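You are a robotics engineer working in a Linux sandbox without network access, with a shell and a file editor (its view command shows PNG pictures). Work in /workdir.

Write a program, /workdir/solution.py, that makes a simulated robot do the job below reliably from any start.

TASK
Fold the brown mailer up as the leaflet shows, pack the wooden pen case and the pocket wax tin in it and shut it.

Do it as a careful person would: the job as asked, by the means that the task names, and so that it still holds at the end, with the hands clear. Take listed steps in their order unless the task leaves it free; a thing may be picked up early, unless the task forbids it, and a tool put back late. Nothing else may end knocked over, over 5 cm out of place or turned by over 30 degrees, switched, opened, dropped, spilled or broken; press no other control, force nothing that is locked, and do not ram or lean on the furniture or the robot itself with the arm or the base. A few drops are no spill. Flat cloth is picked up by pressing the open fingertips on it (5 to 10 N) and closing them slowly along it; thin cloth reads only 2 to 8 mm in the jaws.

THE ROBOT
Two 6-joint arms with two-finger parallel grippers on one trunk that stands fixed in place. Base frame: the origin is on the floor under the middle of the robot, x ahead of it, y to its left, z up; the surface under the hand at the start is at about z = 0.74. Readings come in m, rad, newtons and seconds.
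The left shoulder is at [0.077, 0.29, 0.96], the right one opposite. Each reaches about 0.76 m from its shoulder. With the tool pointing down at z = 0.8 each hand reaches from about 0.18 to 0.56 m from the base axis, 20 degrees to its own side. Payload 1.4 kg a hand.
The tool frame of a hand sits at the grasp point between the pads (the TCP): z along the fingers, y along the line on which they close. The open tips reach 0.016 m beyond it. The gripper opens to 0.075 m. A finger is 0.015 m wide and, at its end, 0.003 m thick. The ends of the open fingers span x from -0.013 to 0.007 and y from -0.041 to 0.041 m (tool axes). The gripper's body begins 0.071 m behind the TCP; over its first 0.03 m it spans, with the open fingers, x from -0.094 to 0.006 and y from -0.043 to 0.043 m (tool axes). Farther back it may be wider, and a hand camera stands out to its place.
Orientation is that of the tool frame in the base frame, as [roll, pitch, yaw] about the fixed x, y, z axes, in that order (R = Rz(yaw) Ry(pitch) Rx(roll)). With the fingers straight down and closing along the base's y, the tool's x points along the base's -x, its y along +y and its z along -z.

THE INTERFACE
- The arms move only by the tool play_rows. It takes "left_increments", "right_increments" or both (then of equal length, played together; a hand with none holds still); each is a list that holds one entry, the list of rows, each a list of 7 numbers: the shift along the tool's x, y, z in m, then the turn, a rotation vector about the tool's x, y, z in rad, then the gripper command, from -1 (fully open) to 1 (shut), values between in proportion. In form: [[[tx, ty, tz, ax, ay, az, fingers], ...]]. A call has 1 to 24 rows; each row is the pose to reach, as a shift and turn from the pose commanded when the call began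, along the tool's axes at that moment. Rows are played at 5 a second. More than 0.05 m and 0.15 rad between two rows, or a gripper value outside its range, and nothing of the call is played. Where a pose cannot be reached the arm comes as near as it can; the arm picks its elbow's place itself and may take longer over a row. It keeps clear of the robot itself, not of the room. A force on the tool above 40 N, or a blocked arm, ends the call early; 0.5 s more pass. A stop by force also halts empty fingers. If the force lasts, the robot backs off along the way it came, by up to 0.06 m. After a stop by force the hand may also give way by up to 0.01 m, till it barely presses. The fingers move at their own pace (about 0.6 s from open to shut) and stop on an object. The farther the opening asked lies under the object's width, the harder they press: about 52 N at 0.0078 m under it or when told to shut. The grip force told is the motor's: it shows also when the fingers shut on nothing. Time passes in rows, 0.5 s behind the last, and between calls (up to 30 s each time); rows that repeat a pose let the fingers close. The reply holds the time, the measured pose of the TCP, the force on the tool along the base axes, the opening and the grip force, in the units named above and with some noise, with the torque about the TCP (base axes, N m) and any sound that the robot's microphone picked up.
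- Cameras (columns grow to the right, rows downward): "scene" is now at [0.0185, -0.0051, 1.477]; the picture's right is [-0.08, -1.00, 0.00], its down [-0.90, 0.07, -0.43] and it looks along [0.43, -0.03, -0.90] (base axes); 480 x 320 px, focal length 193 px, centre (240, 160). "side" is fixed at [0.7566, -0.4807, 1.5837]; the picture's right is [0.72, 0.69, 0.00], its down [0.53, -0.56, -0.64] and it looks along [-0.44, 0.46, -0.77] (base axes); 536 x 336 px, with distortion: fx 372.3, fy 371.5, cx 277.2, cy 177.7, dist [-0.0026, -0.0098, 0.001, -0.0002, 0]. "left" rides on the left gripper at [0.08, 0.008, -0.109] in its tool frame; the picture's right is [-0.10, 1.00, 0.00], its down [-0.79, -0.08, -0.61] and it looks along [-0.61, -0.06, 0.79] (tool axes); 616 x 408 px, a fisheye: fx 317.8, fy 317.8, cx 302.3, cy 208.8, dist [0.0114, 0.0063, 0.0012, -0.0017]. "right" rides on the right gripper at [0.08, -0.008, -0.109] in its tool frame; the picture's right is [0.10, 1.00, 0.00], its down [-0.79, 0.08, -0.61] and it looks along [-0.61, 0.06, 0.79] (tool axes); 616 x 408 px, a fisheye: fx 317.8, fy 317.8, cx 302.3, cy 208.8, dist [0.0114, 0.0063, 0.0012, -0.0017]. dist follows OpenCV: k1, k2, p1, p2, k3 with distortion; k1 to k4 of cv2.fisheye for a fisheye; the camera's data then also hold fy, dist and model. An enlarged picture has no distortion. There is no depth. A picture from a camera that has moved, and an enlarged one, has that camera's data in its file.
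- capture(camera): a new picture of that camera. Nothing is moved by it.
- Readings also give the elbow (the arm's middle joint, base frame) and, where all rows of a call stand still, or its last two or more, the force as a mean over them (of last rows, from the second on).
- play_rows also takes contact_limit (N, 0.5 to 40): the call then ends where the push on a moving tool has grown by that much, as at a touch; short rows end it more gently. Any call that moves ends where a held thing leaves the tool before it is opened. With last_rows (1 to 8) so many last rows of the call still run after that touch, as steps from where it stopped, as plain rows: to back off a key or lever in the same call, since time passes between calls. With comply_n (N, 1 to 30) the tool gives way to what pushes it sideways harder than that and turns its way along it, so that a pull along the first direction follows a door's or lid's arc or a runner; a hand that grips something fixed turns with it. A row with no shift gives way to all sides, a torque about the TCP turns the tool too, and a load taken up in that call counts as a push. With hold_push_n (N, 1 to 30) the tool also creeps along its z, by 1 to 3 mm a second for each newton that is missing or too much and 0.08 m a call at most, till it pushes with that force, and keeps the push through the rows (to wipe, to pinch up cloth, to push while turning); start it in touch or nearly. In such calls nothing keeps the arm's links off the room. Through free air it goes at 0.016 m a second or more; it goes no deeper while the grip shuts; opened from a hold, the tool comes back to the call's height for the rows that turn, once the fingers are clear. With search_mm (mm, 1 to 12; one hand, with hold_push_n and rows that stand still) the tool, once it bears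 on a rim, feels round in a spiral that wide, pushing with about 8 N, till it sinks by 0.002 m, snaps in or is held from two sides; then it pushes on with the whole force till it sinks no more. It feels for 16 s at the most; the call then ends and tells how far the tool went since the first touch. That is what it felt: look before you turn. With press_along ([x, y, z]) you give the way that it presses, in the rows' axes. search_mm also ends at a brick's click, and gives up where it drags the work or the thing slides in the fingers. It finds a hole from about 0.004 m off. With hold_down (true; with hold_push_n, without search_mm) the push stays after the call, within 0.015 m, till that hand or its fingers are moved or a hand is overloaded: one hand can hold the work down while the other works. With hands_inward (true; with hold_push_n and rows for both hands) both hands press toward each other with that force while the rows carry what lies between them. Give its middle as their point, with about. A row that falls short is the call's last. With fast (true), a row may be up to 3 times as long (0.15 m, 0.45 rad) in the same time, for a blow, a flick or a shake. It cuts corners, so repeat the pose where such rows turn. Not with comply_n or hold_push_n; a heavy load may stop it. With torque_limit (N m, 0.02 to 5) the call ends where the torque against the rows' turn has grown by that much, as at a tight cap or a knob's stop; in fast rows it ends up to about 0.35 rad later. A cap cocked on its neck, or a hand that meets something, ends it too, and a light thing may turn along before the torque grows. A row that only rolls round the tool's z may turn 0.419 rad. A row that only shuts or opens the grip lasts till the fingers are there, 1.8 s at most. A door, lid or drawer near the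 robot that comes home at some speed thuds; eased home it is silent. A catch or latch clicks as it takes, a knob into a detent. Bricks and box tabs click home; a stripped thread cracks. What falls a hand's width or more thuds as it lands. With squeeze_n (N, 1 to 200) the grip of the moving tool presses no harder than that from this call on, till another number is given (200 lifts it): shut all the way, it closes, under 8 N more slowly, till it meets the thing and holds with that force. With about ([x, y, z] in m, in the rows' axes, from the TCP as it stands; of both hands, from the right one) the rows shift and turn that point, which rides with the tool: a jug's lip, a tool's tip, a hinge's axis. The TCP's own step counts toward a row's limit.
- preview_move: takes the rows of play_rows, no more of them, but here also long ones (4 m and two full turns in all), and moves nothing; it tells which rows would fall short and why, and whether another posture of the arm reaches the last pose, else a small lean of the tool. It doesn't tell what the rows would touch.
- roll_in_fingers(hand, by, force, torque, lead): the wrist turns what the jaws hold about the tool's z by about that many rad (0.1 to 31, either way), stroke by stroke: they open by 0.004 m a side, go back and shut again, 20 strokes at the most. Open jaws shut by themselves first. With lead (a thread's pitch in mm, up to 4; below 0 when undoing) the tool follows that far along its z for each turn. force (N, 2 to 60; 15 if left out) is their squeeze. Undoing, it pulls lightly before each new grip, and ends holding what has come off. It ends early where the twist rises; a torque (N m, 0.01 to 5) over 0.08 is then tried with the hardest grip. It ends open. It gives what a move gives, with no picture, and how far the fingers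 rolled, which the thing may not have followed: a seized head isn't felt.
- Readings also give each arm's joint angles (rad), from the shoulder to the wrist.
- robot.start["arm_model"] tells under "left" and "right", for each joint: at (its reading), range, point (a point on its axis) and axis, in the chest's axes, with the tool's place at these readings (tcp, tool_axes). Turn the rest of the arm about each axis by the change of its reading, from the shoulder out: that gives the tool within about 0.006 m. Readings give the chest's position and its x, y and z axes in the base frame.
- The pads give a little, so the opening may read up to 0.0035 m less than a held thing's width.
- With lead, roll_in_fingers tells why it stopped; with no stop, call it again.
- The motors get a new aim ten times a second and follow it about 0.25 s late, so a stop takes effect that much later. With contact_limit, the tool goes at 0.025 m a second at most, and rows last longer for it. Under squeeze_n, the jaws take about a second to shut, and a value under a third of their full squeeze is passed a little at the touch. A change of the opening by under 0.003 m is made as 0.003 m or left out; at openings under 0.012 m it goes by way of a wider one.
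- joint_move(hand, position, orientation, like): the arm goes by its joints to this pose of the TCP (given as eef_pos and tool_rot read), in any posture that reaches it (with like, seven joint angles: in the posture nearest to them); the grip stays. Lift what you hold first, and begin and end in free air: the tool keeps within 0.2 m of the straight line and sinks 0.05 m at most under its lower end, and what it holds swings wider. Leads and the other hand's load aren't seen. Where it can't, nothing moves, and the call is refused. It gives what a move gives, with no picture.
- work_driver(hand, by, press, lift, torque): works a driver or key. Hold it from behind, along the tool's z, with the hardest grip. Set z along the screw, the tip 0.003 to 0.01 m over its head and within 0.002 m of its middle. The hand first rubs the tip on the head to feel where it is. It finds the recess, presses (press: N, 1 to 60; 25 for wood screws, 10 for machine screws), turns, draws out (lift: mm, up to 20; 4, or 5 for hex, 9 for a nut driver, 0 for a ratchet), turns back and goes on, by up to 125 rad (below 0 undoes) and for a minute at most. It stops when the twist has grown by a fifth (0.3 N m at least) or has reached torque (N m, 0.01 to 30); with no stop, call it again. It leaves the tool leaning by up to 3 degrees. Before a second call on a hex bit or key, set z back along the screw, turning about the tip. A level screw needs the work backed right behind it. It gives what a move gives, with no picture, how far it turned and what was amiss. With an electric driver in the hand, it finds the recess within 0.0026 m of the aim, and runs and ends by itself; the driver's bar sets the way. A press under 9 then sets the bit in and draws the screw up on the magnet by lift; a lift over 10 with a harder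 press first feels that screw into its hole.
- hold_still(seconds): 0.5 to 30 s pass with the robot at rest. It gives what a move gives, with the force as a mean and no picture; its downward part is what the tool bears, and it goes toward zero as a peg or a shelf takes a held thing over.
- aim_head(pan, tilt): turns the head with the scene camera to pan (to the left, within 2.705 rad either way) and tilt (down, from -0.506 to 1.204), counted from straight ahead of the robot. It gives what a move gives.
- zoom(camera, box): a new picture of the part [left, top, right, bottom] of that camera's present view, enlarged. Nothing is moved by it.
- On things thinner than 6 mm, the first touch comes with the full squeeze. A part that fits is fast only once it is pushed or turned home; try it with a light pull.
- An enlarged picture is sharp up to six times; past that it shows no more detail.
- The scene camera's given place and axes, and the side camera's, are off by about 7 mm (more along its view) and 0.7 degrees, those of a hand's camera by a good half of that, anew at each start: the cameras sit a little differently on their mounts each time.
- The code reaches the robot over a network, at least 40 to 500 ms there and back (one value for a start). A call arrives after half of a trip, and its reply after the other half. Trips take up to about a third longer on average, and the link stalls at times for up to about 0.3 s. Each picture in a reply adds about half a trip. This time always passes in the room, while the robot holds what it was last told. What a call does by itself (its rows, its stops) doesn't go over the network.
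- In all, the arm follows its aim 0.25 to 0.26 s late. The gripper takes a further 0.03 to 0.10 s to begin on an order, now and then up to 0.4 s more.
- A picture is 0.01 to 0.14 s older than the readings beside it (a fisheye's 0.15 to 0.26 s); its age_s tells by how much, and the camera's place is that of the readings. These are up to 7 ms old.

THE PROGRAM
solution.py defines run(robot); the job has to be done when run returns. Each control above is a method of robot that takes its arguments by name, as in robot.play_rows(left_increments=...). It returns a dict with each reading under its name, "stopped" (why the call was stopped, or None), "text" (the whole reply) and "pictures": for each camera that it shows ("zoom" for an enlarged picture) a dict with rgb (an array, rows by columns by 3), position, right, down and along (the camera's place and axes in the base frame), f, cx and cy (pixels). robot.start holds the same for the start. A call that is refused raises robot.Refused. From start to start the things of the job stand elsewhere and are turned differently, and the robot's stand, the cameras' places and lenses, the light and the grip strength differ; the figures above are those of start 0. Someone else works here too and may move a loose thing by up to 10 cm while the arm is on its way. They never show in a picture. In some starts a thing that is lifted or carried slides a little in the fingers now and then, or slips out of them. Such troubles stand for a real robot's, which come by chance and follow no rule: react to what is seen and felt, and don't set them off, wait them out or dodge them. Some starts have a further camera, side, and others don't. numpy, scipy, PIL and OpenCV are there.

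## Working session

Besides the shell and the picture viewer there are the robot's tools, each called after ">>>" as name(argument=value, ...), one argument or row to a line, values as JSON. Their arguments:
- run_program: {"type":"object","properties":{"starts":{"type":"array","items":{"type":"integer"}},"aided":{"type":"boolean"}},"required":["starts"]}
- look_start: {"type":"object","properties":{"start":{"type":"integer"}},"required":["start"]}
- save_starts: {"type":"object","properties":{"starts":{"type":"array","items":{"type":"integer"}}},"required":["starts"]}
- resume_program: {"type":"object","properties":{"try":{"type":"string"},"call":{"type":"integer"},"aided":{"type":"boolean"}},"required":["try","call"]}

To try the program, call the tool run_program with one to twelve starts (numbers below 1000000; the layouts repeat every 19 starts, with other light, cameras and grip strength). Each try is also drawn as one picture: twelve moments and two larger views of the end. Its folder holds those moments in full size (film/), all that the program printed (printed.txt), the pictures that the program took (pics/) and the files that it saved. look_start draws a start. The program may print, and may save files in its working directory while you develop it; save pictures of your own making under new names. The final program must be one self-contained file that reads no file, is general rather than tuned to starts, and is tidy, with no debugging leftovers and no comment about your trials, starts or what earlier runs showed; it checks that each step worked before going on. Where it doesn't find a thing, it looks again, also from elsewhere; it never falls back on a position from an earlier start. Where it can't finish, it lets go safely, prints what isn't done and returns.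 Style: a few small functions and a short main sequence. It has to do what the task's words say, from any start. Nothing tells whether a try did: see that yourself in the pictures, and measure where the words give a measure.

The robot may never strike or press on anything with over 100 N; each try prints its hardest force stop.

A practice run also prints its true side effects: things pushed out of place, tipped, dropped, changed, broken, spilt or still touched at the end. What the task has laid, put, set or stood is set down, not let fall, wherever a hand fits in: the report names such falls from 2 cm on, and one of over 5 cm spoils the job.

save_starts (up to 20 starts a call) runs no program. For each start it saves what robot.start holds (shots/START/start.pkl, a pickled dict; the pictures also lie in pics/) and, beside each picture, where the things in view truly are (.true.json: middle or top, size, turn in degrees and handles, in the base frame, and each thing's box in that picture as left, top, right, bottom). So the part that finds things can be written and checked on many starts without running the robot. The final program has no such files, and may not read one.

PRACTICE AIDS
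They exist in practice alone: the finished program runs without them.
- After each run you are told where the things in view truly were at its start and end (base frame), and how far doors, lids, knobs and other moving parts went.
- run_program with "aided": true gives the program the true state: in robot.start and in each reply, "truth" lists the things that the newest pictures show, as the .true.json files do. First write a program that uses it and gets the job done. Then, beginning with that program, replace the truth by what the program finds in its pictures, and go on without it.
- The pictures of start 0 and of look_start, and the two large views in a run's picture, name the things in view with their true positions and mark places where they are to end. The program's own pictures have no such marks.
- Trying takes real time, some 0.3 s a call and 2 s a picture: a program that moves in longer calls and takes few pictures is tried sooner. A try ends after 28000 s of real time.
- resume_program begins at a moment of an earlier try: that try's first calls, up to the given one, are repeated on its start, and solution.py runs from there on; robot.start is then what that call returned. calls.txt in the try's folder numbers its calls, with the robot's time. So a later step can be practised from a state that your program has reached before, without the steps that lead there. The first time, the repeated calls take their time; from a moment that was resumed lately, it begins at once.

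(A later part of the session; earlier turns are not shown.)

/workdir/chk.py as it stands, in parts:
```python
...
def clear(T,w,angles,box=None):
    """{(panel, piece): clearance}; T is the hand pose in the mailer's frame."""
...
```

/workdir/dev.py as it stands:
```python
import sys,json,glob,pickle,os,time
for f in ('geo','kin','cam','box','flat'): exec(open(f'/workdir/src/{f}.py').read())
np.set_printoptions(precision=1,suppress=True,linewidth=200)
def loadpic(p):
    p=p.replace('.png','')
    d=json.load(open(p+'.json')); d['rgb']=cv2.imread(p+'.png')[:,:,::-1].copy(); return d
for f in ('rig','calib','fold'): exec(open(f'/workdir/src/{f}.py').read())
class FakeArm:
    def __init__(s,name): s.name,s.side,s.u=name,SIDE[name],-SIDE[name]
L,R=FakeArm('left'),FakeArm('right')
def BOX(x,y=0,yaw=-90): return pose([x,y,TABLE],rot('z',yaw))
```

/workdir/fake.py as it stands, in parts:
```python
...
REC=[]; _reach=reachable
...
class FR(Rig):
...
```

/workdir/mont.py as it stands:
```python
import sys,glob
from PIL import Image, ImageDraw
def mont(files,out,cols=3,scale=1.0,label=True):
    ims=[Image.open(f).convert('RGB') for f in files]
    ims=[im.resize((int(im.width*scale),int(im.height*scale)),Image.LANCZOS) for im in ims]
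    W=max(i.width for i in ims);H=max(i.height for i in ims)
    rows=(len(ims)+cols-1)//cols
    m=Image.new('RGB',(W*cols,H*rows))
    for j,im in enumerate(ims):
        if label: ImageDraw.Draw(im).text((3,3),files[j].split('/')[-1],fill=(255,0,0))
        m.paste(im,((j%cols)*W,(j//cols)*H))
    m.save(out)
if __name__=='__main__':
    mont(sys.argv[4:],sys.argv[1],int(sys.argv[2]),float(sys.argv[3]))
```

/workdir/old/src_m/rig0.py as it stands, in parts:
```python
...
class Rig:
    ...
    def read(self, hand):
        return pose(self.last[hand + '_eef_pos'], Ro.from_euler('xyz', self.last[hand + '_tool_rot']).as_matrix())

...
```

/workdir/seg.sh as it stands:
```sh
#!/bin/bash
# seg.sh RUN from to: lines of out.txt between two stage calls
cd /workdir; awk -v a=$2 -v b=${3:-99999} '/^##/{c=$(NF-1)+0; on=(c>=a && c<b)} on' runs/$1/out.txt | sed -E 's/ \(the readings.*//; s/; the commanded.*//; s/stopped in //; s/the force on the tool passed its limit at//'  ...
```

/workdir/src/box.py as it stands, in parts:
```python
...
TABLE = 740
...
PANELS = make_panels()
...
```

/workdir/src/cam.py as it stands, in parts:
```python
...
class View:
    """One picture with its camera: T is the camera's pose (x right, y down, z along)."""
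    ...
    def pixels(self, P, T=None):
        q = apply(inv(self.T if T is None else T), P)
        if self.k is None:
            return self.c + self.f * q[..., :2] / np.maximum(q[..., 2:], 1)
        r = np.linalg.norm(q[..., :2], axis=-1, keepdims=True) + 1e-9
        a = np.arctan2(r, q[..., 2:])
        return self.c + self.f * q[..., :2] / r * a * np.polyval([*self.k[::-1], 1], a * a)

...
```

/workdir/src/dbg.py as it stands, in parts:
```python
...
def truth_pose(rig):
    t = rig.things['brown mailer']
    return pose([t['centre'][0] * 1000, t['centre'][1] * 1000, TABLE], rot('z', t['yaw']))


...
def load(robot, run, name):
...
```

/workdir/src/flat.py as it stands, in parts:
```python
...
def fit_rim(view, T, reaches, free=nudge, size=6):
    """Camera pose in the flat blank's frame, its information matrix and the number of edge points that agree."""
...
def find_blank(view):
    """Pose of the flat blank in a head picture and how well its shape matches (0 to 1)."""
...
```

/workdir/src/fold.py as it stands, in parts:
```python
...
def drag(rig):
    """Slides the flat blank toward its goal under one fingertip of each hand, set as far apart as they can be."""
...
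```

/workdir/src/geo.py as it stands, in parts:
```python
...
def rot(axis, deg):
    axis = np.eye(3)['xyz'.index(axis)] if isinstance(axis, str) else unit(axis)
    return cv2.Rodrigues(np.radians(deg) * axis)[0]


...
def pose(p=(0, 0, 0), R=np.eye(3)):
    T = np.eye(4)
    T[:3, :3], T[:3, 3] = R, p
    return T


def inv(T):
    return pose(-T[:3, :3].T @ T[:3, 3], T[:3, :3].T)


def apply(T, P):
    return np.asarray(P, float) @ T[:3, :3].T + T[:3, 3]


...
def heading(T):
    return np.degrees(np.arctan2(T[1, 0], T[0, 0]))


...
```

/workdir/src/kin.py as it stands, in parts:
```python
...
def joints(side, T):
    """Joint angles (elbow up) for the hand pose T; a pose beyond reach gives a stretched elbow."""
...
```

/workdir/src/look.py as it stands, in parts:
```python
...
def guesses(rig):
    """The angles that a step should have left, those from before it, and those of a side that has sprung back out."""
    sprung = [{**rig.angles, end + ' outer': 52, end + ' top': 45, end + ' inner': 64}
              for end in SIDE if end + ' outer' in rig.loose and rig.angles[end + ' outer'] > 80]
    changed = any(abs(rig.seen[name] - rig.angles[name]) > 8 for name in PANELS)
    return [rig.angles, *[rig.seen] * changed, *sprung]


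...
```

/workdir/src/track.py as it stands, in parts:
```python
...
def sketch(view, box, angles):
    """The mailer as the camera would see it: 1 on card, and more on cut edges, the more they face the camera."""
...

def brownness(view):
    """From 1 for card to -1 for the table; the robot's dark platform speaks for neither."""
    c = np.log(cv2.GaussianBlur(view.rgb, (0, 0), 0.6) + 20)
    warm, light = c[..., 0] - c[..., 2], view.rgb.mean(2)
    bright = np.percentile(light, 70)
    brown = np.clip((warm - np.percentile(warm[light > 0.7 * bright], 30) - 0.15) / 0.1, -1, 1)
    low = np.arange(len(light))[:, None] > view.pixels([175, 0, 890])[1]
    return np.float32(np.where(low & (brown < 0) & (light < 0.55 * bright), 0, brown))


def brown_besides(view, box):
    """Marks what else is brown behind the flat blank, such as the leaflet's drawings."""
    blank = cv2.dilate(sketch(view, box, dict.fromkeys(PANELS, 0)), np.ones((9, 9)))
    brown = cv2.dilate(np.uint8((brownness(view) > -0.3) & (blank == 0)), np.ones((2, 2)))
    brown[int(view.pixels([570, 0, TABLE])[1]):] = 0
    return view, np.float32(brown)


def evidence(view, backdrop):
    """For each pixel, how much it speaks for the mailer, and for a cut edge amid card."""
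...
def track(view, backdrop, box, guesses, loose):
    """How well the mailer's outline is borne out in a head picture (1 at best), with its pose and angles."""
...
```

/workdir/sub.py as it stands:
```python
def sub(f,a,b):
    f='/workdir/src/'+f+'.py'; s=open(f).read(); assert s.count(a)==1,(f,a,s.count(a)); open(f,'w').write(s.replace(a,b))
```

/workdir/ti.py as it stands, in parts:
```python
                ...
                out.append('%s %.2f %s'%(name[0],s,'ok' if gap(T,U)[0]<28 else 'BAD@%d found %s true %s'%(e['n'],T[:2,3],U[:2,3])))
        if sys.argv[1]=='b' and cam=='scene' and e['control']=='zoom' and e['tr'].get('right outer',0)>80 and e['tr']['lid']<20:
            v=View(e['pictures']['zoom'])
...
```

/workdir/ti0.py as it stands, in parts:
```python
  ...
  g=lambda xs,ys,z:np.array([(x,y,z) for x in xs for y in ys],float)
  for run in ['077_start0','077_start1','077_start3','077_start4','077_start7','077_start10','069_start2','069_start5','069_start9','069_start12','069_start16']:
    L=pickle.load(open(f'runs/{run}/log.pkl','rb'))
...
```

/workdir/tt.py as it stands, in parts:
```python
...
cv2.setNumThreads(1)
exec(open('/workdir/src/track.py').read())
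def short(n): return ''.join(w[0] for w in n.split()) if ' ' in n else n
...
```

```bash
cd /workdir; ./seg.sh 082_start6 343 | tail -22; ./seg.sh 082_start6 131 148; grep -E 'blank|frame' runs/082_start6/out.txt; sed -n 368,387p runs/082_start6/calls.txt | cut -c1-150; cat pics.sh
```

```text
## the left side wall call 343 t=648
350 hold r 45,0,3 e 3,0,-2 F 1,-2,24 w0 g34  box-0,-2,+0
354 upright l -126,59,129 e -1,0,1 F -1,-6,0 w0 g38 back=92 lw=12 box-0,-2,+0
360 under l -193,0,3 e 1,-1,-3 F -3,4,-2 w0 g38 back=84 lo=16 lw~2 box-0,-2,+0
362 over l -92,-4,53 e 4,-5,-8 F -2,0,5 w57 g0 li=29 lfe=90 lo=90 lt=89 lbe=90 box-0,-2,+0
363 down l -84,1,11 e 4,0,-4 F 1,0,4 w36 g1 back=85 li=60 lt=94 box-0,-2,+0
364 low l -85,-2,11 e 2,-2,-7 F 3,5,-3 w31 g1 li=65 box-0,-2,+0
366 STOPPED row 1 (left hand): the held thing left the tool
369 pinched l -100,-5,12 e -2,-5,-9 F 2,2,0 w9 g33 li=110 lt=70 box-3,-4,+0
370 !! right hand out of reach, approached as far as the arm can: row 7 (row 7: the arm would meet the other arm; short by 0.009 m and 0.0 rad)
TROUBLE a pose was out of reach
poor fit 0.39
poor fit 0.39
poor fit 0.39
poor fit 0.39
387 LOOK front62/83 back110/80 lo73/52 li11 q51 box+11,+5,+1 ERR+4,+80,-1
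UNFINISHED finding the mailer again
rfe=88 front=83 rbe=89 back~80 li=62 lfe=85 lo=52 lid~-10 lt=50 lbe=84 tuck~19 box+10,-75,+2 tilt74
STATE end call 387
## moving call 131 t=192
135 dragged 0 -7 l -65,258,4 e 9,4,1 F 5,0,5 w0 g34  box+6,+3,+2
135 dragged 0 -7 r 142,-85,4 e -9,-11,1 F -6,-6,13 w0 g36  box+6,+3,+2
136 dragged 5 -8 l -78,252,4 e 14,7,1 F 5,1,4 w0 g33  box+16,+5,+7
136 dragged 7 -6 r 162,-69,3 e -13,-17,0 F -6,-6,10 w0 g36  box+16,+5,+7
137 dragged 10 -9 l -94,239,4 e 14,8,1 F 5,3,5 w0 g34  box+25,+6,+12
137 dragged 14 -6 r 183,-48,3 e -14,-19,0 F -5,-8,12 w0 g36  box+25,+6,+12
138 dragged 13 -10 l -108,228,4 e 14,13,1 F 5,4,3 w0 g34  box+32,+9,+17
138 dragged 19 -6 r 200,-28,3 e -16,-21,0 F -6,-7,11 w0 g36  box+32,+9,+17
139 STOPPED row 2 (right hand):  40 N
148 LOOK  box+41,+16,+20 
blank 0.70
blank 0.70
blank 0.70
frame [ 0.2 -0.7] -0.07908028653392508
368 701.2 s play_rows
369 702.0 s play_rows
370 704.0 s play_rows
371 704.9 s play_rows
372 705.7 s play_rows
373 707.3 s play_rows
374 708.6 s joint_move
375 709.6 s play_rows
376 710.6 s play_rows
377 713.2 s play_rows
378 714.7 s joint_move
379 714.9 s zoom
380 718.9 s zoom
381 722.2 s zoom
382 723.0 s zoom
383 726.9 s zoom
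384 728.4 s zoom
385 732.4 s zoom
386 733.2 s zoom
387 743.0 s zoom
#!/bin/bash
# pics.sh cols scale n [pattern]: montage of the last n pictures of the last run
cd /workdir; d=$(ls -d runs/* | sort -V | tail -1); python3 mont.py my/a.png $1 $2 $(ls $d/pics/*$4.png | sort -V | tail -$3)
```

View /workdir/runs/082_start6/film.png

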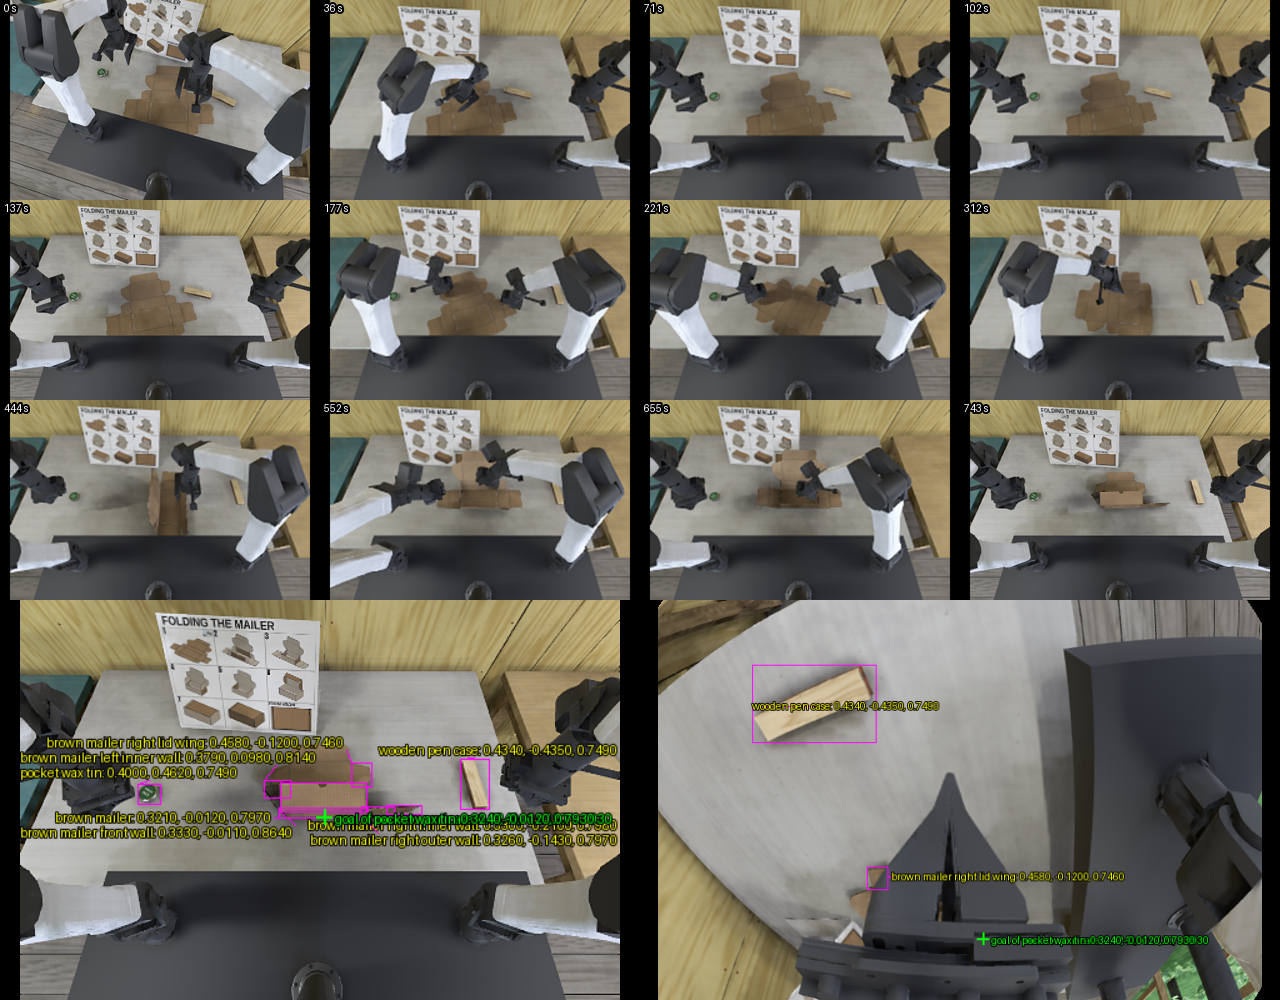

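```bash
cd /workdir && grep STOPPED runs/082_start6/out.txt | head -1 | cut -c1-500; grep -h KEYS runs/082_*/out.txt | cut -c1-200; python3 - <<'E'
from dev import *
for r in ('082_start6','082_start0'):
    L=pickle.load(open(f'runs/{r}/log.pkl','rb'))
    for e in [e for e in L if e['kw']['camera']=='scene' and e['control']=='capture'][:3]:
        v=View(e['pictures']['scene']); T,s=find_blank(v); print(e['n'],T[:2,3],'%.1f'%heading(T),v.T[:3,3],v.T[:3,2]*1000)
    print([(e['n'],e['kw']['camera'][0]) for e in L[:40]])
E
```

```text
139 STOPPED stopped in row 2 (right hand): the force on the tool passed its limit at 40 N (the readings are from after the stop); the commanded pose is now the measured one
494 KEYS {'the right forearm leant on something, up to 4 N': ''}
139 KEYS {'stops so far': '1, the hardest at 40 N'}
7 [291.2  44.3] -78.6 [  20.9    0.1 1478.9] [ 455.1    0.1 -890.4]
44 [291.2  44.3] -78.6 [  20.9    0.1 1478.9] [ 455.1    0.1 -890.4]
81 [291.2  44.3] -78.6 [  20.9    0.1 1478.9] [ 455.1    0.1 -890.4]
[(7, 's'), (9, 'l'), (11, 'l'), (13, 'l'), (15, 'l'), (17, 'l'), (19, 'l'), (21, 'l'), (23, 'l'), (26, 'r'), (28, 'r'), (30, 'r'), (32, 'r'), (34, 'r'), (36, 'r'), (38, 'r'), (40, 'r'), (44, 's'), (46, 'l'), (48, 'l'), (50, 'l'), (52, 'l'), (54, 'l'), (56, 'l'), (58, 'l'), (60, 'l'), (63, 'r'), (65, 'r'), (67, 'r'), (69, 'r'), (71, 'r'), (73, 'r'), (75, 'r'), (77, 'r'), (81, 's'), (84, 's'), (85, 's'), (86, 's'), (91, 'r'), (107, 's')]
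7 [390.3 -45.7] 119.1 [  20.8   -0.  1478.7] [ 452.5    0.1 -891.8]
44 [390.9 -46.3] 119.1 [  20.8   -0.  1478.7] [ 452.5    0.1 -891.8]
79 [390.8 -46.5] 119.1 [  20.8   -0.  1478.7] [ 452.5    0.1 -891.8]
[(7, 's'), (9, 'l'), (11, 'l'), (13, 'l'), (15, 'l'), (17, 'l'), (19, 'l'), (21, 'l'), (23, 'l'), (26, 'r'), (28, 'r'), (30, 'r'), (32, 'r'), (34, 'r'), (36, 'r'), (38, 'r'), (40, 'r'), (44, 's'), (46, 'l'), (48, 'l'), (50, 'l'), (52, 'l'), (54, 'l'), (56, 'l'), (58, 'l'), (61, 'r'), (63, 'r'), (65, 'r'), (67, 'r'), (69, 'r'), (71, 'r'), (73, 'r'), (75, 'r'), (79, 's'), (82, 's'), (83, 's'), (84, 's'), (89, 'r'), (108, 's'), (109, 's')]
```

```bash
cd /workdir && python3 - <<'E'
exec(open('fake.py').read().split("if __name__")[0])
d,arms=pickle.load(open('runs/082_start6/state_131.pkl','rb'))
r=FR(d['box']); r.goal=d['goal']; r.free=d['free']; print(d['box'][:2,3],heading(d['box']),d['goal'][:2,3],d['free'])
for a in r.arms: a.felt=[0,0,8]
REC.clear(); drag(r)
for s,l,m,U in [x for x in REC if x[0]==-1 and x[3][2,3]<746][2:24:2]:
    print(U[:3,3],'cam',apply(U,[100,0,-125]),'body',apply(U,[-44,0,-150]),joints(-1,U)*57.3)
print(d['items']['pen case'][:2,3])
E
```

```text
[265.9  -7.6] -47.46284102225131 [345. -70.] (np.float64(265.0), 500)
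[ 287.5 -164.3  743. ] cam [ 240.3 -283.4  838.9] body [ 272.6 -153.8  898.3] [ 34.   16.4 144.7   3.9  85.8 -39.4]
[ 313.4 -169.   743. ] cam [ 266.2 -288.1  838.9] body [ 298.6 -158.5  898.3] [ 30.1  19.4 139.9   6.   84.8 -43.2]
[ 339.  -172.1  743. ] cam [ 291.8 -291.2  838.9] body [ 324.2 -161.6  898.3] [ 27.   22.6 134.6   8.4  84.1 -46.2]
[ 364.  -173.6  743. ] cam [ 316.8 -292.7  838.9] body [ 349.2 -163.1  898.3] [ 24.7  25.9 128.9  11.   83.5 -48.5]
[ 388.2 -173.5  743. ] cam [ 341.  -292.7  838.9] body [ 373.4 -163.1  898.3] [ 22.9  29.3 123.   13.7  83.1 -50.2]
[ 411.6 -172.   743. ] cam [ 364.4 -291.2  838.9] body [ 396.8 -161.6  898.3] [ 21.7  32.8 116.8  16.6  82.8 -51.4]
[ 433.9 -169.2  743. ] cam [ 386.7 -288.4  838.9] body [ 419.1 -158.8  898.3] [ 20.8  36.2 110.5  19.6  82.6 -52.2]
[ 455.1 -165.2  743. ] cam [ 407.9 -284.3  838.9] body [ 440.3 -154.7  898.3] [ 20.3  39.7 104.   22.7  82.4 -52.7]
[ 475. -160.  743.] cam [ 427.8 -279.1  838.9] body [ 460.2 -149.6  898.3] [ 20.   43.2  97.4  25.8  82.4 -53. ]
[ 475. -160.  743.] cam [ 427.8 -279.1  838.9] body [ 460.2 -149.6  898.3] [ 20.   43.2  97.4  25.8  82.4 -53. ]
[ 429. -437.]
```

```bash
cd /workdir && ./seg.sh 082_start3 477 506; grep -l 'leant' runs/*/out.txt | tr '\n' ' '; grep -h -B1 -A1 'leant' runs/07[0-9]*/out.txt | cut -c1-120 | head -20; ls runs/082_start3/pics | grep -E '^(49)' | grep png
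```

```text
## packing the pen case call 477 t=972
479 item pen case 0.86 418,-440,740 in box 452,2,0 88 err 3,-3,0 tilt 0
483 round r 453,3,9 e 1,-1,0 F -2,-5,2 w75 g0  box+0,-3,+0
484 gripped r 454,3,9 e 2,-1,0 F -1,-3,2 w36 g30  box+0,-3,+0
487 item pen case 0.81 384,-244,756 in box 255,-26,16 -180 err -1,7,-2 tilt 1
488 over r 5,-2,86 e 1,-4,-1 F 3,-6,-2 w36 g30  box+0,-3,+0
489 item pen case 0.87 401,0,817 in box 12,-2,77 -179 err 1,-6,0 tilt 0
494 KEYS {'the right forearm leant on something, up to 4 N': ''}
496 down r -9,4,15 e -1,2,3 F 0,0,3 w36 g30  box+0,-1,+0 tilt2
504 LOOK lid-9 tuck15   
505 item pen case 0.99 404,14,743 in box -3,0,3 -1 err -1,-1,0 tilt 0
506 item pen case 0.99 404,14,743 in box -3,0,3 -1 err -1,-1,0 tilt 0
runs/043_start1/out.txt runs/062_start3/out.txt runs/063_start5/out.txt runs/063_start9/out.txt runs/069_start12/out.txt runs/069_start5/out.txt runs/069_start9/out.txt runs/075_start2/out.txt runs/077_start10/out.txt runs/077_start7/out.txt runs/082_start3/out.txt in hand -1,3,0 tilt 2
483 KEYS {'the right forearm leant on something, up to 5 N': ''}
487 down r -6,5,15 e -4,3,2 F -1,0,1 w36 g25  box+1,+2,+1 tilt1
--
633 hold l -41,-24,3 e 1,-2,-1 F -1,-1,25 w0 g6  box+0,+0,-0
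637 KEYS {'the left forearm leant on something, up to 8 N': ''}
637 STOPPED stopped in row 1 (left hand): the force on the tool passed its limit at 40 N (the readings are from after th
TROUBLE stopped in row 1 (left hand): the force on the tool passed its limit at 40 N (the readings are from after the st
638 KEYS {'the left forearm leant on something, up to 6 N': ''}
644 LOOK lid~-17 tuck~69 box-0,+1,+1
--
650 hold l -41,-23,4 e 0,-1,-1 F 1,-2,23 w0 g0  box+0,+0,-0
654 KEYS {'the left forearm leant on something, up to 7 N': ''}
654 pinched r 118,69,118 e -2,-5,1 F 1,0,4 w2 g32 rw=12 box-0,+2,+1
655 KEYS {'the left forearm leant on something, up to 10 N': ''}
655 turned r 85,46,128 e 1,2,2 F 6,-2,2 w2 g32 rw=99 lid=-16 front=88 box-0,+1,-0
--
664 pinched r 53,70,114 e 0,2,1 F 3,-2,3 w8 g25 rw=172 lid=-13 box-0,+1,-0
665 KEYS {'the left forearm leant on something, up to 5 N': ''}
666 out r 101,68,115 e 0,1,-2 F -2,-4,0 w62 g0 rw=101 box-0,+1,-0
```

```bash
cd /workdir && ./seg.sh 082_start4 579 | cut -c1-110; python3 - <<'E'
import pickle
L=pickle.load(open('/workdir/runs/082_start4/log.pkl','rb'))
print([(e['n'],round(e['tr']['left wing'])) for e in L[-6:]])
E
```

```text
## the left wing call 579 t=1233
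586 clamp r 48,-55,36 e 3,2,-2 F 1,-3,15 w3 g30 rt=93 box-0,+2,+1
592 pinched l -116,68,118 e 4,-9,1 F -3,-3,6 w2 g57 lid=-10 lw=9 box-0,+3,+0
593 turned l -87,48,126 e -2,2,-1 F -5,-2,-1 w2 g35 lid=-18 lw=99 tuck=66 box-0,+2,+1
596 open l -106,50,125 e 0,1,0 F 1,0,3 w40 g0 lw=57 box-0,+2,+1
600 before l -124,84,114 e -1,1,1 F 0,0,-1 w62 g0  box-0,+2,+1
601 swept l -55,70,114 e -3,1,1 F -1,-3,3 w15 g0 lid=-16 lw=167 box-0,+2,+1
602 pinched l -55,67,115 e -2,-2,1 F -6,0,3 w7 g29 lid=-12 lw=172 box-0,+2,+1
604 out l -99,65,120 e 3,-3,3 F 5,-7,2 w59 g0 lid=-27 lw=84 box-0,+2,+1
612 LOOK lw83 q88  
## the left wing call 612 t=1315
619 clamp r 48,-56,36 e 3,1,-2 F 1,-1,13 w3 g29 lid=-24 lw~82 box+0,+1,+0
621 before l -109,73,119 e 0,-1,1 F 0,-1,-2 w62 g0  box+0,+1,+0
622 swept l -55,74,115 e -2,1,2 F -3,0,2 w15 g1 lid=-17 lw=170 box+0,+1,+0
623 pinched l -54,70,115 e -1,-3,2 F -5,0,5 w7 g46 lid=-12 lw=172 box+0,+2,-1
625 out l -101,73,120 e 1,1,1 F 4,-7,1 w62 g0 lid=-22 lw=103 box+1,+2,-1
633 LOOK lw98/103 q87  
## moving call 633 t=1366
636 gripped l -28,-56,35 e 2,2,0 F -2,0,3 w3 g29  box-2,+4,+1
638 carried l -26,-87,36 e 1,1,1 F 4,5,-1 w3 g30  box+0,-26,+2
644 LOOK rw4/0 q89 box-2,+6,+1 
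## the right wing call 644 t=1393
650 clamp l -44,-58,36 e 1,0,-2 F 1,0,15 w3 g29  box-0,+1,+0
655 pinched r 117,69,119 e -3,-8,2 F 4,0,6 w2 g57 rw=11 box-1,+3,+1
656 turned r 82,47,128 e -2,1,2 F 4,-2,0 w2 g35 rw=99 lid=-17 box-1,+2,+1
659 open r 104,49,126 e -1,0,1 F -1,0,3 w40 g0 rw=57 box-1,+2,+0
664 before r 123,83,112 e 0,0,-1 F 4,6,-1 w62 g0  box-1,+2,+0
665 swept r 57,69,111 e 5,0,-2 F 2,-5,2 w18 g1 rw=158 lid=-15 box-1,+2,+1
666 pinched r 57,68,111 e 4,-1,-2 F 3,-5,3 w7 g23 rw=172 lid=-10 box-1,+2,+1
668 out r 101,71,120 e 0,3,2 F -2,-4,1 w61 g0 rw=101 lid=-20 box-1,+3,+1
676 LOOK rw99 q87 box-1,+5,+1 
## shutting the lid call 676 t=1472
682 onto r 19,62,170 e 0,-4,-3 F 2,-3,2 w71 g0 lid=-2 back=91 tuck=108 box+0,-3,+0
683 astride r 20,27,154 e 1,-12,-6 F -4,6,5 w46 g1 lid=13 tuck=115 box+0,-2,+0
684 riding r 21,-17,114 e 2,-2,2 F -2,3,5 w46 g2 lid=42 box+0,-2,+0
685 bent r 20,-23,99 e 2,0,4 F -2,2,3 w46 g3 lid=53 box-1,+0,+0
686 bent r 20,-24,80 e 2,2,0 F 0,-1,5 w46 g3 lid=68 tuck=112 box-0,+6,+0
687 open r 18,-49,76 e -1,1,-7 F 4,-4,2 w72 g1 lid=77 tuck=100 box-1,-4,-3
688 home r 18,-54,66 e 0,0,3 F 1,-2,17 w71 g0 lid=83 tuck=96 box-1,-6,-3
690 away r 20,-52,136 e 1,2,2 F -1,0,-2 w72 g0 lid=92 lw=117 tuck=88 box-0,-6,-3
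poor fit 0.70
poor fit 0.70
poor fit 0.70
poor fit 0.70
702 LOOK lid88 tuck89  box-1,-4,-3 
DONE
lfe=90 li=90 lt=90 ri=87 lo=90 rw=101 rbe=90 rt=93 ro=90 rfe~90 lid~92 back~91 front~89 lbe=90 lw=117 tuck~88 
STATE end call 702
[(697, 117), (698, 117), (699, 117), (700, 117), (701, 117), (702, 117)]
```

```bash
cd /workdir && cat > tv.py <<'E'
import os; os.environ['OMP_NUM_THREADS']='1'; os.environ['OPENBLAS_NUM_THREADS']='1'
from dev import *
import types
for f in ('track','items','look'): exec(open(f'/workdir/src/{f}.py').read())
def short(n): return ''.join(w[0] for w in n.split()) if ' ' in n else n
def overlay(v,box,angles):
    im=sketch(v,box,angles); o=cv2.resize(v.rgb,None,fx=2,fy=2).clip(0,255).astype(np.uint8); im=cv2.resize(im,None,fx=2,fy=2,interpolation=0)
    m=np.uint8(im>0); o[m!=cv2.erode(m,np.ones((3,3)))]=(0,0,255); o[im>1]=(0,255,0); return o[:,:,::-1]
def load(run):
    L=pickle.load(open(f'/workdir/runs/{run}/log.pkl','rb'))
    d=pickle.load(open(f'/workdir/runs/{run}/state_end.pkl','rb'))[0]
    sc=View.__new__(View); vars(sc).update(d['scene'][1])
    return L,d,brown_besides(sc,d['box0'])
def view_of(e,d):
    v=View(next(iter(e['pictures'].values()))); v.T=v.T@d['head']; return v
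if __name__=='__main__':
    L,d,B=load(sys.argv[1]); ims=[]
    for n in map(int,sys.argv[2:]):
        e=[e for e in L if e['n']==n][0]; v=view_of(e,d); r=types.SimpleNamespace(**e)
        q,b,a=track(v,B,e['box'],guesses(r),e['loose'])
        print(n,'%.2f'%q,b[:2,3],'%.1f'%heading(b),{short(k):round(x) for k,x in a.items()})
        card,cut=evidence(v,B); o=overlay(v,b,a)
        ims.append(np.hstack([o,cv2.resize(np.dstack([(card+1)*127]*3),o.shape[1::-1]).astype(np.uint8)]))
    cv2.imwrite('my/a.png',cv2.resize(np.vstack(ims),None,fx=0.62,fy=0.62,interpolation=cv2.INTER_AREA))
E
python3 - <<'E'
import pickle
L=pickle.load(open('/workdir/runs/082_start4/log.pkl','rb')); print([e['n'] for e in L[-11:]])
E
python3 tv.py 082_start4 676 694
```

```text
[644, 676, 694, 695, 696, 697, 698, 699, 700, 701, 702]
676 0.87 [398.9   3.9] -88.0 {'floor': 0, 'front': 87, 'back': 89, 'lid': -17, 'tuck': 62, 'lfe': 87, 'lbe': 89, 'lo': 90, 'lt': 90, 'li': 90, 'lw': 98, 'rfe': 88, 'rbe': 91, 'ro': 90, 'rt': 90, 'ri': 90, 'rw': 99}
694 0.70 [394.2   4.4] -90.7 {'floor': 0, 'front': 87, 'back': 89, 'lid': 94, 'tuck': 89, 'lfe': 87, 'lbe': 89, 'lo': 90, 'lt': 90, 'li': 90, 'lw': 98, 'rfe': 88, 'rbe': 91, 'ro': 90, 'rt': 90, 'ri': 90, 'rw': 99}
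```

View /workdir/my/a.png

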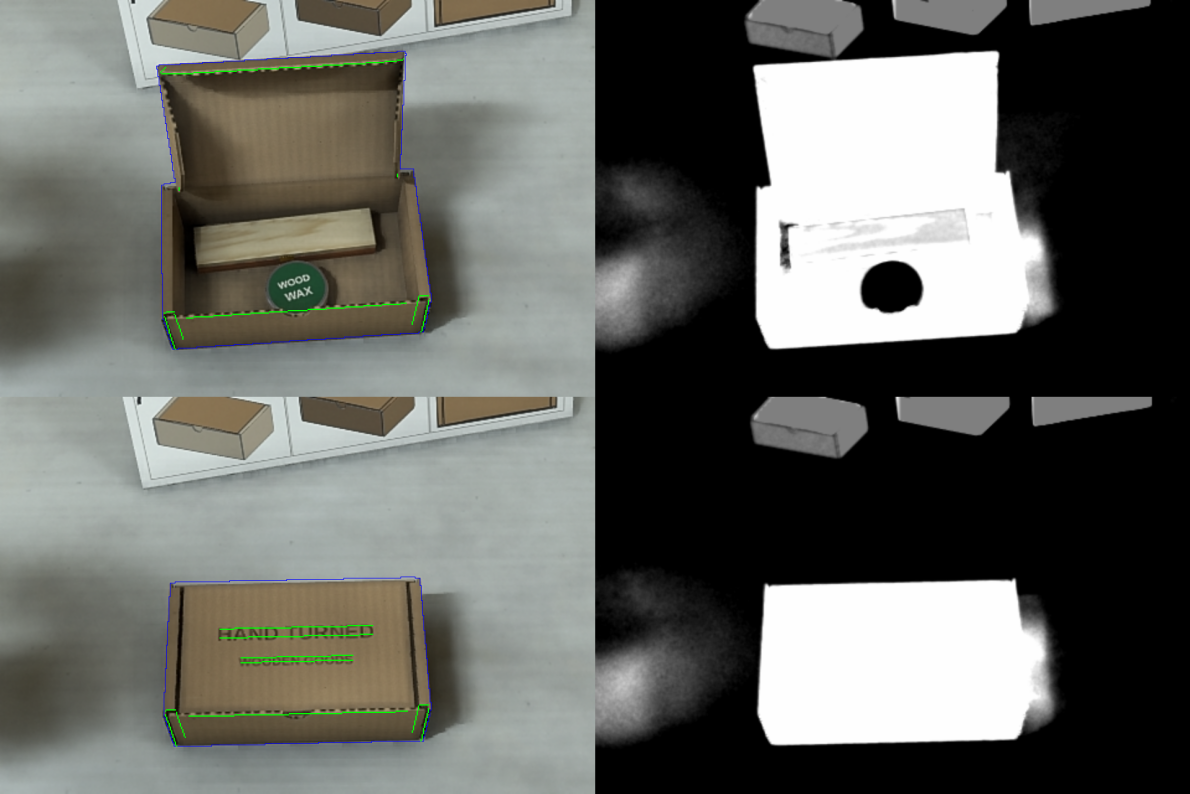

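```bash
cd /workdir && cat > t9.py <<'E'
exec(open('tv.py').read().split("if __name__")[0])
import pickle
def truebox(e):
    t=e['things']['brown mailer']; return e['extra']['box0']@inv(e['extra']['truth0'])@pose([t['centre'][0]*1000,t['centre'][1]*1000,TABLE],rot('z',t['yaw']))
D={}
for run in ['082_start0','082_start3','082_start4','082_start6','077_start1','077_start7','077_start10','069_start12','069_start16','069_start2','069_start5','069_start9']:
    L=pickle.load(open(f'runs/{run}/log.pkl','rb'))
    Z=[e for e in L if e['control']=='zoom' and e['kw']['camera']=='scene' and 'truth0' in e['extra']]
    if run[:3]=='082': H=lambda T:T@Z[-1]['extra']['head']
    else:
        v=View(Z[0]['pictures']['zoom']); B=Z[0]['extra']['box0']; cam=fit_rim(v,inv(B)@v.T,(25,12,6,3,3))[0]; h=B@cam@inv(v.T); H=lambda T:h@T
    C,O=[],[]
    for e in Z[::2]:
        if e['things']['brown mailer']['tilt']>3 or e['tr'].get('right outer',0)>80 and e['tr']['lid']<50 and 0: continue
        v=View(e['pictures']['zoom']); v.T=H(v.T)
        m=np.uint8(sketch(v,truebox(e),{**dict.fromkeys(PANELS,0),**e['tr']})>0)
        if m.mean()<0.08: continue
        c=np.log(cv2.GaussianBlur(v.rgb,(0,0),0.6)+20); light=v.rgb.mean(2); x=np.dstack([c[...,0]-c[...,1],c[...,1]-c[...,2]])
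        warm=x.sum(2); ok=light>0.7*np.percentile(light,70); ref=np.median(x[ok&(warm<np.percentile(warm[ok],50))],0)
        x=x-ref; inner=(cv2.erode(m,np.ones((5,5)))>0)&(cv2.erode(m,np.ones((31,31)))==0)
        outer=(cv2.dilate(m,np.ones((9,9)))==0)&(cv2.dilate(m,np.ones((51,51)))>0); outer[:int(max(v.pixels([570,0,TABLE])[1],0))]=0; outer[int(v.pixels([175,0,890])[1]):]=0; inner[int(v.pixels([175,0,890])[1]):]=0
        C.append(x[inner][::7]); O.append(x[outer][::7])
    D[run]=np.vstack(C),np.vstack(O)
ims=[]
for run,(C,O) in D.items():
    im=np.zeros((200,300,3),np.uint8)
    for X,ch in ((C,2),(O,1)):
        h=np.histogram2d(X[:,0],X[:,1],(200,300),((-0.1,0.4),(-0.15,0.6)))[0]; im[...,ch]=np.clip(np.log1p(h)*70,0,255)[::-1]
    for t in (0,0.1,0.2,0.3): im[int(199-(t+0.1)*400),:,0]=200; im[:,int((t+0.15)*400),0]=200
    cv2.putText(im,run,(150,190),0,0.45,(255,255,255)); ims.append(im)
cv2.imwrite('my/a.png',np.vstack([np.hstack(ims[i:i+4]) for i in (0,4,8)])); pickle.dump(D,open('my/chroma.pkl','wb'))
E
python3 t9.py
```

```text
(no output)
```

View /workdir/my/a.png

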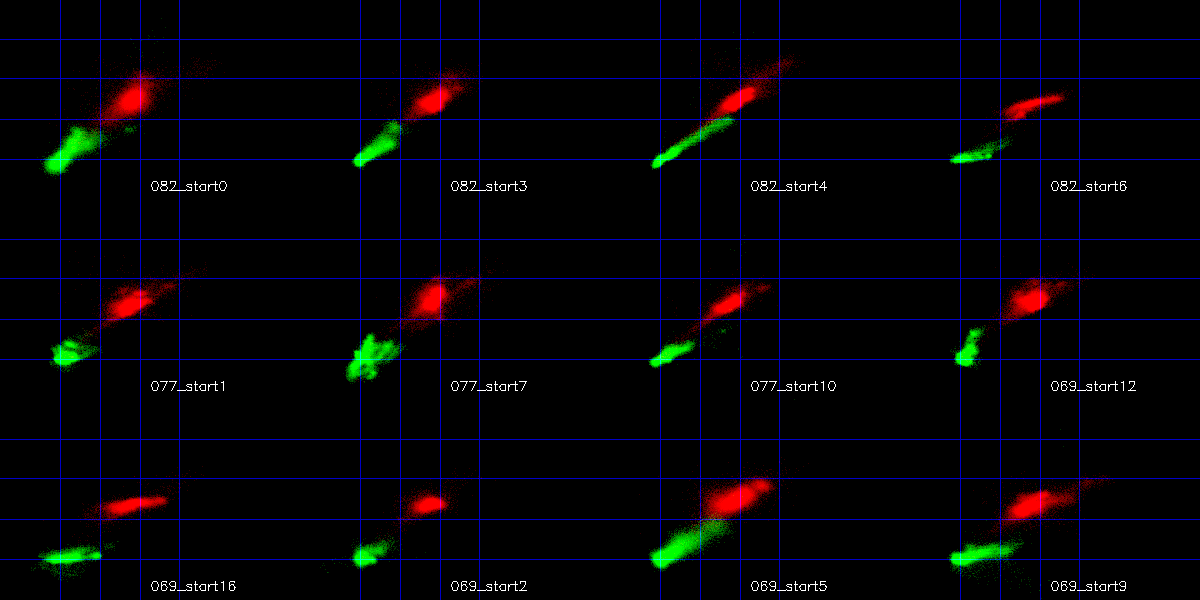

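```bash
cd /workdir && sed -e 's/C.append(x\[inner\]\[::7\]); O.append(x\[outer\]\[::7\])/g=cv2.GaussianBlur(v.rgb,(0,0),0.6); R=np.median(g[ok\&(warm<np.percentile(warm[ok],50))],0); X=np.concatenate([g,np.broadcast_to(R,g.shape)],2); C.append(X[inner][::7]); O.append(X[outer][::7])/' -e '/^ims=\[\]/,$d' t9.py > t10.py && echo "pickle.dump(D,open('my/chroma.pkl','wb'))" >> t10.py && python3 t10.py && python3 - <<'E'
import pickle,numpy as np
D=pickle.load(open('/workdir/my/chroma.pkl','rb'))
def feats(X,off):
    c=np.log(X[:,:3]+off)-np.log(X[:,3:]+off); return c[:,0]-c[:,1],c[:,1]-c[:,2],c.mean(1)
res=[]
for off in (20,8,0.5):
  F={r:(feats(C,off),feats(O,off)) for r,(C,O) in D.items()}
  for b in (1,0.5,0.25,0,-0.2):
    for s in (0,0.02,0.04,0.06,0.09):
      f=lambda x:x[0]+b*x[1]+s*x[2]
      V={r:(f(c),f(o)) for r,(c,o) in F.items()}
      mid=np.mean([np.median(c) for c,o in V.values()])
      for t in (0.5,0.55,0.6,0.65,0.7):
        e=[((c<t*mid).mean()*100,(o>t*mid).mean()*100) for c,o in V.values()]
        res.append((np.sum(e,1).max(),np.sum(e,1).mean(),off,b,s,t,mid,np.max(e,0).round(1)))
print([r for r in res if r[2:6]==(20,1,0,0.5)])
for t in (0.5,0.55,0.6,0.65,0.7):
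  for r in sorted([r for r in res if r[5]==t],key=lambda r:r[0])[:2]: print(np.round(r[:7],3),r[7])
E
```

```text
[(np.float64(4.70057649723161), np.float64(1.2303806756559508), 20, 1, 0, 0.5, np.float32(0.3220457), array([0.6, 4.4]))]
[1.534 0.668 8.    0.25  0.06  0.5   0.181] [0.8 0.9]
[1.604 0.83  0.5   0.25  0.09  0.5   0.182] [1.5 0.5]
[1.255 0.615 0.5   0.    0.04  0.55  0.149] [0.8 0.6]
[1.444 0.658 0.5   0.25  0.06  0.55  0.197] [0.8 0.7]
[1.192 0.735 0.5   0.    0.04  0.6   0.149] [1.2 0.2]
[1.291 0.792 0.5   0.25  0.06  0.6   0.197] [1.  0.4]
[1.124 0.704 0.5   0.    0.02  0.65  0.159] [1.1 0.3]
[1.247 0.768 8.    0.    0.02  0.65  0.148] [1.2 0.2]
[1.547 1.029 8.    0.25  0.02  0.7   0.2  ] [1.4 0.6]
[1.593 0.949 8.    0.    0.    0.7   0.158] [1.6 0.7]
```

```bash
cd /workdir && cat > tr.py <<'E'
exec(open('tv.py').read().split("if __name__")[0])
def truebox(e):
    t=e['things']['brown mailer']; return e['extra']['box0']@inv(e['extra']['truth0'])@pose([t['centre'][0]*1000,t['centre'][1]*1000,TABLE],rot('z',t['yaw']))
for run in sys.argv[1:]:
    L,d,B=load(run); E,Q,A=[],[],{}
    ns=[int(l.split()[0]) for l in open(f'runs/{run}/out.txt') if ' LOOK' in l]
    for e in [e for e in L if e['control']=='zoom' and 'truth0' in e['extra']]:
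        n=e['n']
        if not any(0<=k-n<=8 for k in ns) or any(x['n']==n-1 for x in L) or e['things']['brown mailer']['tilt']>5: continue
        v=view_of(e,d); q,b,a=track(v,B,e['box'],guesses(types.SimpleNamespace(**e)),e['loose'])
        x=inv(truebox(e))@b; E.append([x[0,3],x[1,3],heading(x)]); Q.append(q)
        for k in e['loose']:
            if k[-3:] not in ('top','ner'): A.setdefault(k.split()[-1],[]).append(a[k]-e['tr'].get(k,0))
    print(run,'q min %.2f med %.2f'%(min(Q),np.median(Q)),'max err',abs(np.array(E)).max(0),'rms',np.sqrt(np.mean(np.square(E),0)),{k:'%.0f..%.0f'%(min(v),max(v)) for k,v in sorted(A.items())})
E
(python3 tr.py 082_start0 082_start3 & python3 tr.py 082_start4 082_start6; wait); python3 - <<'E'
from sub import sub
sub('track','''    c = np.log(cv2.GaussianBlur(view.rgb, (0, 0), 0.6) + 20)
    warm, light = c[..., 0] - c[..., 2], view.rgb.mean(2)
''','''    warm, light = np.log(cv2.GaussianBlur(view.rgb, (0, 0), 0.6) + 8) @ [1.02, -0.73, -0.23], view.rgb.mean(2)
''')
sub('track',"30) - 0.15) / 0.1, -1, 1)","30) - 0.095) / 0.06, -1, 1)")
E
echo; (python3 tr.py 082_start0 082_start3 & python3 tr.py 082_start4 082_start6; wait)
```

```text
082_start4 q min 0.70 med 0.93 max err [0.9 2.6 0.9] rms [0.4 1.4 0.4] {'back': '1..3', 'ear': '-1..2', 'front': '-3..3', 'lid': '0..3', 'outer': '-7..0', 'tuck': '-5..1', 'wing': '-5..4'}
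082_start6 q min 0.88 med 0.94 max err [1.2 2.  1. ] rms [0.4 1.3 0.4] {'back': '-2..0', 'ear': '-1..2', 'front': '-2..2', 'lid': '5..5', 'outer': '1..1', 'tuck': '-4..3'}
082_start0 q min 0.82 med 0.94 max err [2.1 2.4 1.2] rms [1.2 1.4 0.7] {'back': '1..3', 'ear': '-1..3', 'front': '-3..5', 'lid': '-2..3', 'outer': '-4..-1', 'tuck': '-5..2', 'wing': '0..0'}
082_start3 q min 0.76 med 0.92 max err [2.1 2.6 0.7] rms [0.7 1.6 0.4] {'back': '4..5', 'ear': '-1..2', 'front': '-2..4', 'lid': '-5..3', 'outer': '-4..-0', 'tuck': '-4..1', 'wing': '-0..2'}

082_start4 q min 0.74 med 0.92 max err [1.4 3.4 0.9] rms [0.5 2.  0.4] {'back': '-1..4', 'ear': '-2..3', 'front': '-15..3', 'lid': '2..4', 'outer': '-7..1', 'tuck': '-14..1', 'wing': '-3..6'}
082_start6 q min 0.89 med 0.91 max err [1.4 2.3 0.8] rms [0.7 1.6 0.4] {'back': '-2..0', 'ear': '-3..3', 'front': '-2..10', 'lid': '3..3', 'outer': '-1..-1', 'tuck': '-2..6'}
082_start0 q min 0.80 med 0.93 max err [2.4 2.5 1.1] rms [1.3 1.6 0.7] {'back': '1..3', 'ear': '-3..2', 'front': '-3..4', 'lid': '-1..3', 'outer': '-4..-0', 'tuck': '-10..4', 'wing': '-1..0'}
082_start3 q min 0.77 med 0.92 max err [2.9 3.2 1.2] rms [0.9 2.  0.4] {'back': '0..5', 'ear': '-2..2', 'front': '-16..2', 'lid': '1..4', 'outer': '-5..0', 'tuck': '-6..1', 'wing': '-2..1'}
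```

```bash
cd /workdir && python3 - <<'E'
s=open('src/track.py').read()
a=s.index('def brownness'); b=s.index('def brown_besides')
s=s[:a]+'''def brownness(view):
    """From 1 for card to -1 for the table. Warm shadows lack the card's red; the dark platform speaks for neither."""
    light = view.rgb.mean(2)
    bright = np.percentile(light, 70)
    tints = np.log(cv2.GaussianBlur(view.rgb, (0, 0), 0.6) + 20) @ np.float32([[1, 1.02], [0, -0.73], [-1, -0.23]])
    warm, red = np.moveaxis(tints - np.percentile(tints[light > 0.7 * bright], 30, axis=0), 2, 0)
    brown = np.clip((warm - 0.15) / 0.1, -1, np.where(cv2.dilate(cv2.blur(red, (3, 3)), np.ones((5, 5))) > 0.1, 1, -0.5))
    low = np.arange(len(light))[:, None] > view.pixels([175, 0, 890])[1]
    return np.float32(np.where(low & (brown < 0) & (light < 0.55 * bright), 0, brown))


'''+s[b:]
open('src/track.py','w').write(s)
E
(python3 tr.py 082_start0 082_start3 & python3 tr.py 082_start4 082_start6; wait); python3 tv.py 082_start4 694;  python3 tv.py 082_start3 274; python3 - <<'E'
import pickle
L=pickle.load(open('/workdir/runs/082_start3/log.pkl','rb')); print([e['n'] for e in L[-11:]])
E
```

```text
082_start4 q min 0.73 med 0.93 max err [0.9 2.6 0.8] rms [0.4 1.4 0.4] {'back': '-0..3', 'ear': '-1..2', 'front': '-3..3', 'lid': '1..3', 'outer': '-7..0', 'tuck': '-4..1', 'wing': '-3..4'}
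082_start6 q min 0.90 med 0.94 max err [0.8 2.  1. ] rms [0.4 1.2 0.4] {'back': '-2..0', 'ear': '-6..2', 'front': '-2..2', 'lid': '2..2', 'outer': '-0..-0', 'tuck': '-3..3'}
082_start0 q min 0.82 med 0.94 max err [2.1 2.5 1.2] rms [1.2 1.4 0.7] {'back': '1..3', 'ear': '-2..3', 'front': '-2..5', 'lid': '-2..3', 'outer': '-5..-0', 'tuck': '-5..2', 'wing': '-1..1'}
082_start3 q min 0.78 med 0.93 max err [2.1 2.6 0.7] rms [0.7 1.6 0.4] {'back': '4..5', 'ear': '-1..2', 'front': '-2..4', 'lid': '-5..3', 'outer': '-4..-0', 'tuck': '-3..1', 'wing': '-3..-2'}
694 0.73 [394.4   4.4] -90.6 {'floor': 0, 'front': 87, 'back': 89, 'lid': 94, 'tuck': 89, 'lfe': 87, 'lbe': 89, 'lo': 90, 'lt': 90, 'li': 90, 'lw': 98, 'rfe': 88, 'rbe': 91, 'ro': 90, 'rt': 90, 'ri': 90, 'rw': 99}
274 0.86 [338.2  61.5] -177.9 {'floor': 0, 'front': 75, 'back': 86, 'lid': -15, 'tuck': 20, 'lfe': -13, 'lbe': -7, 'lo': 0, 'lt': 0, 'li': 0, 'lw': 0, 'rfe': -13, 'rbe': -7, 'ro': 0, 'rt': 0, 'ri': 0, 'rw': 0}
[625, 655, 673, 674, 675, 676, 677, 678, 679, 680, 681]
```

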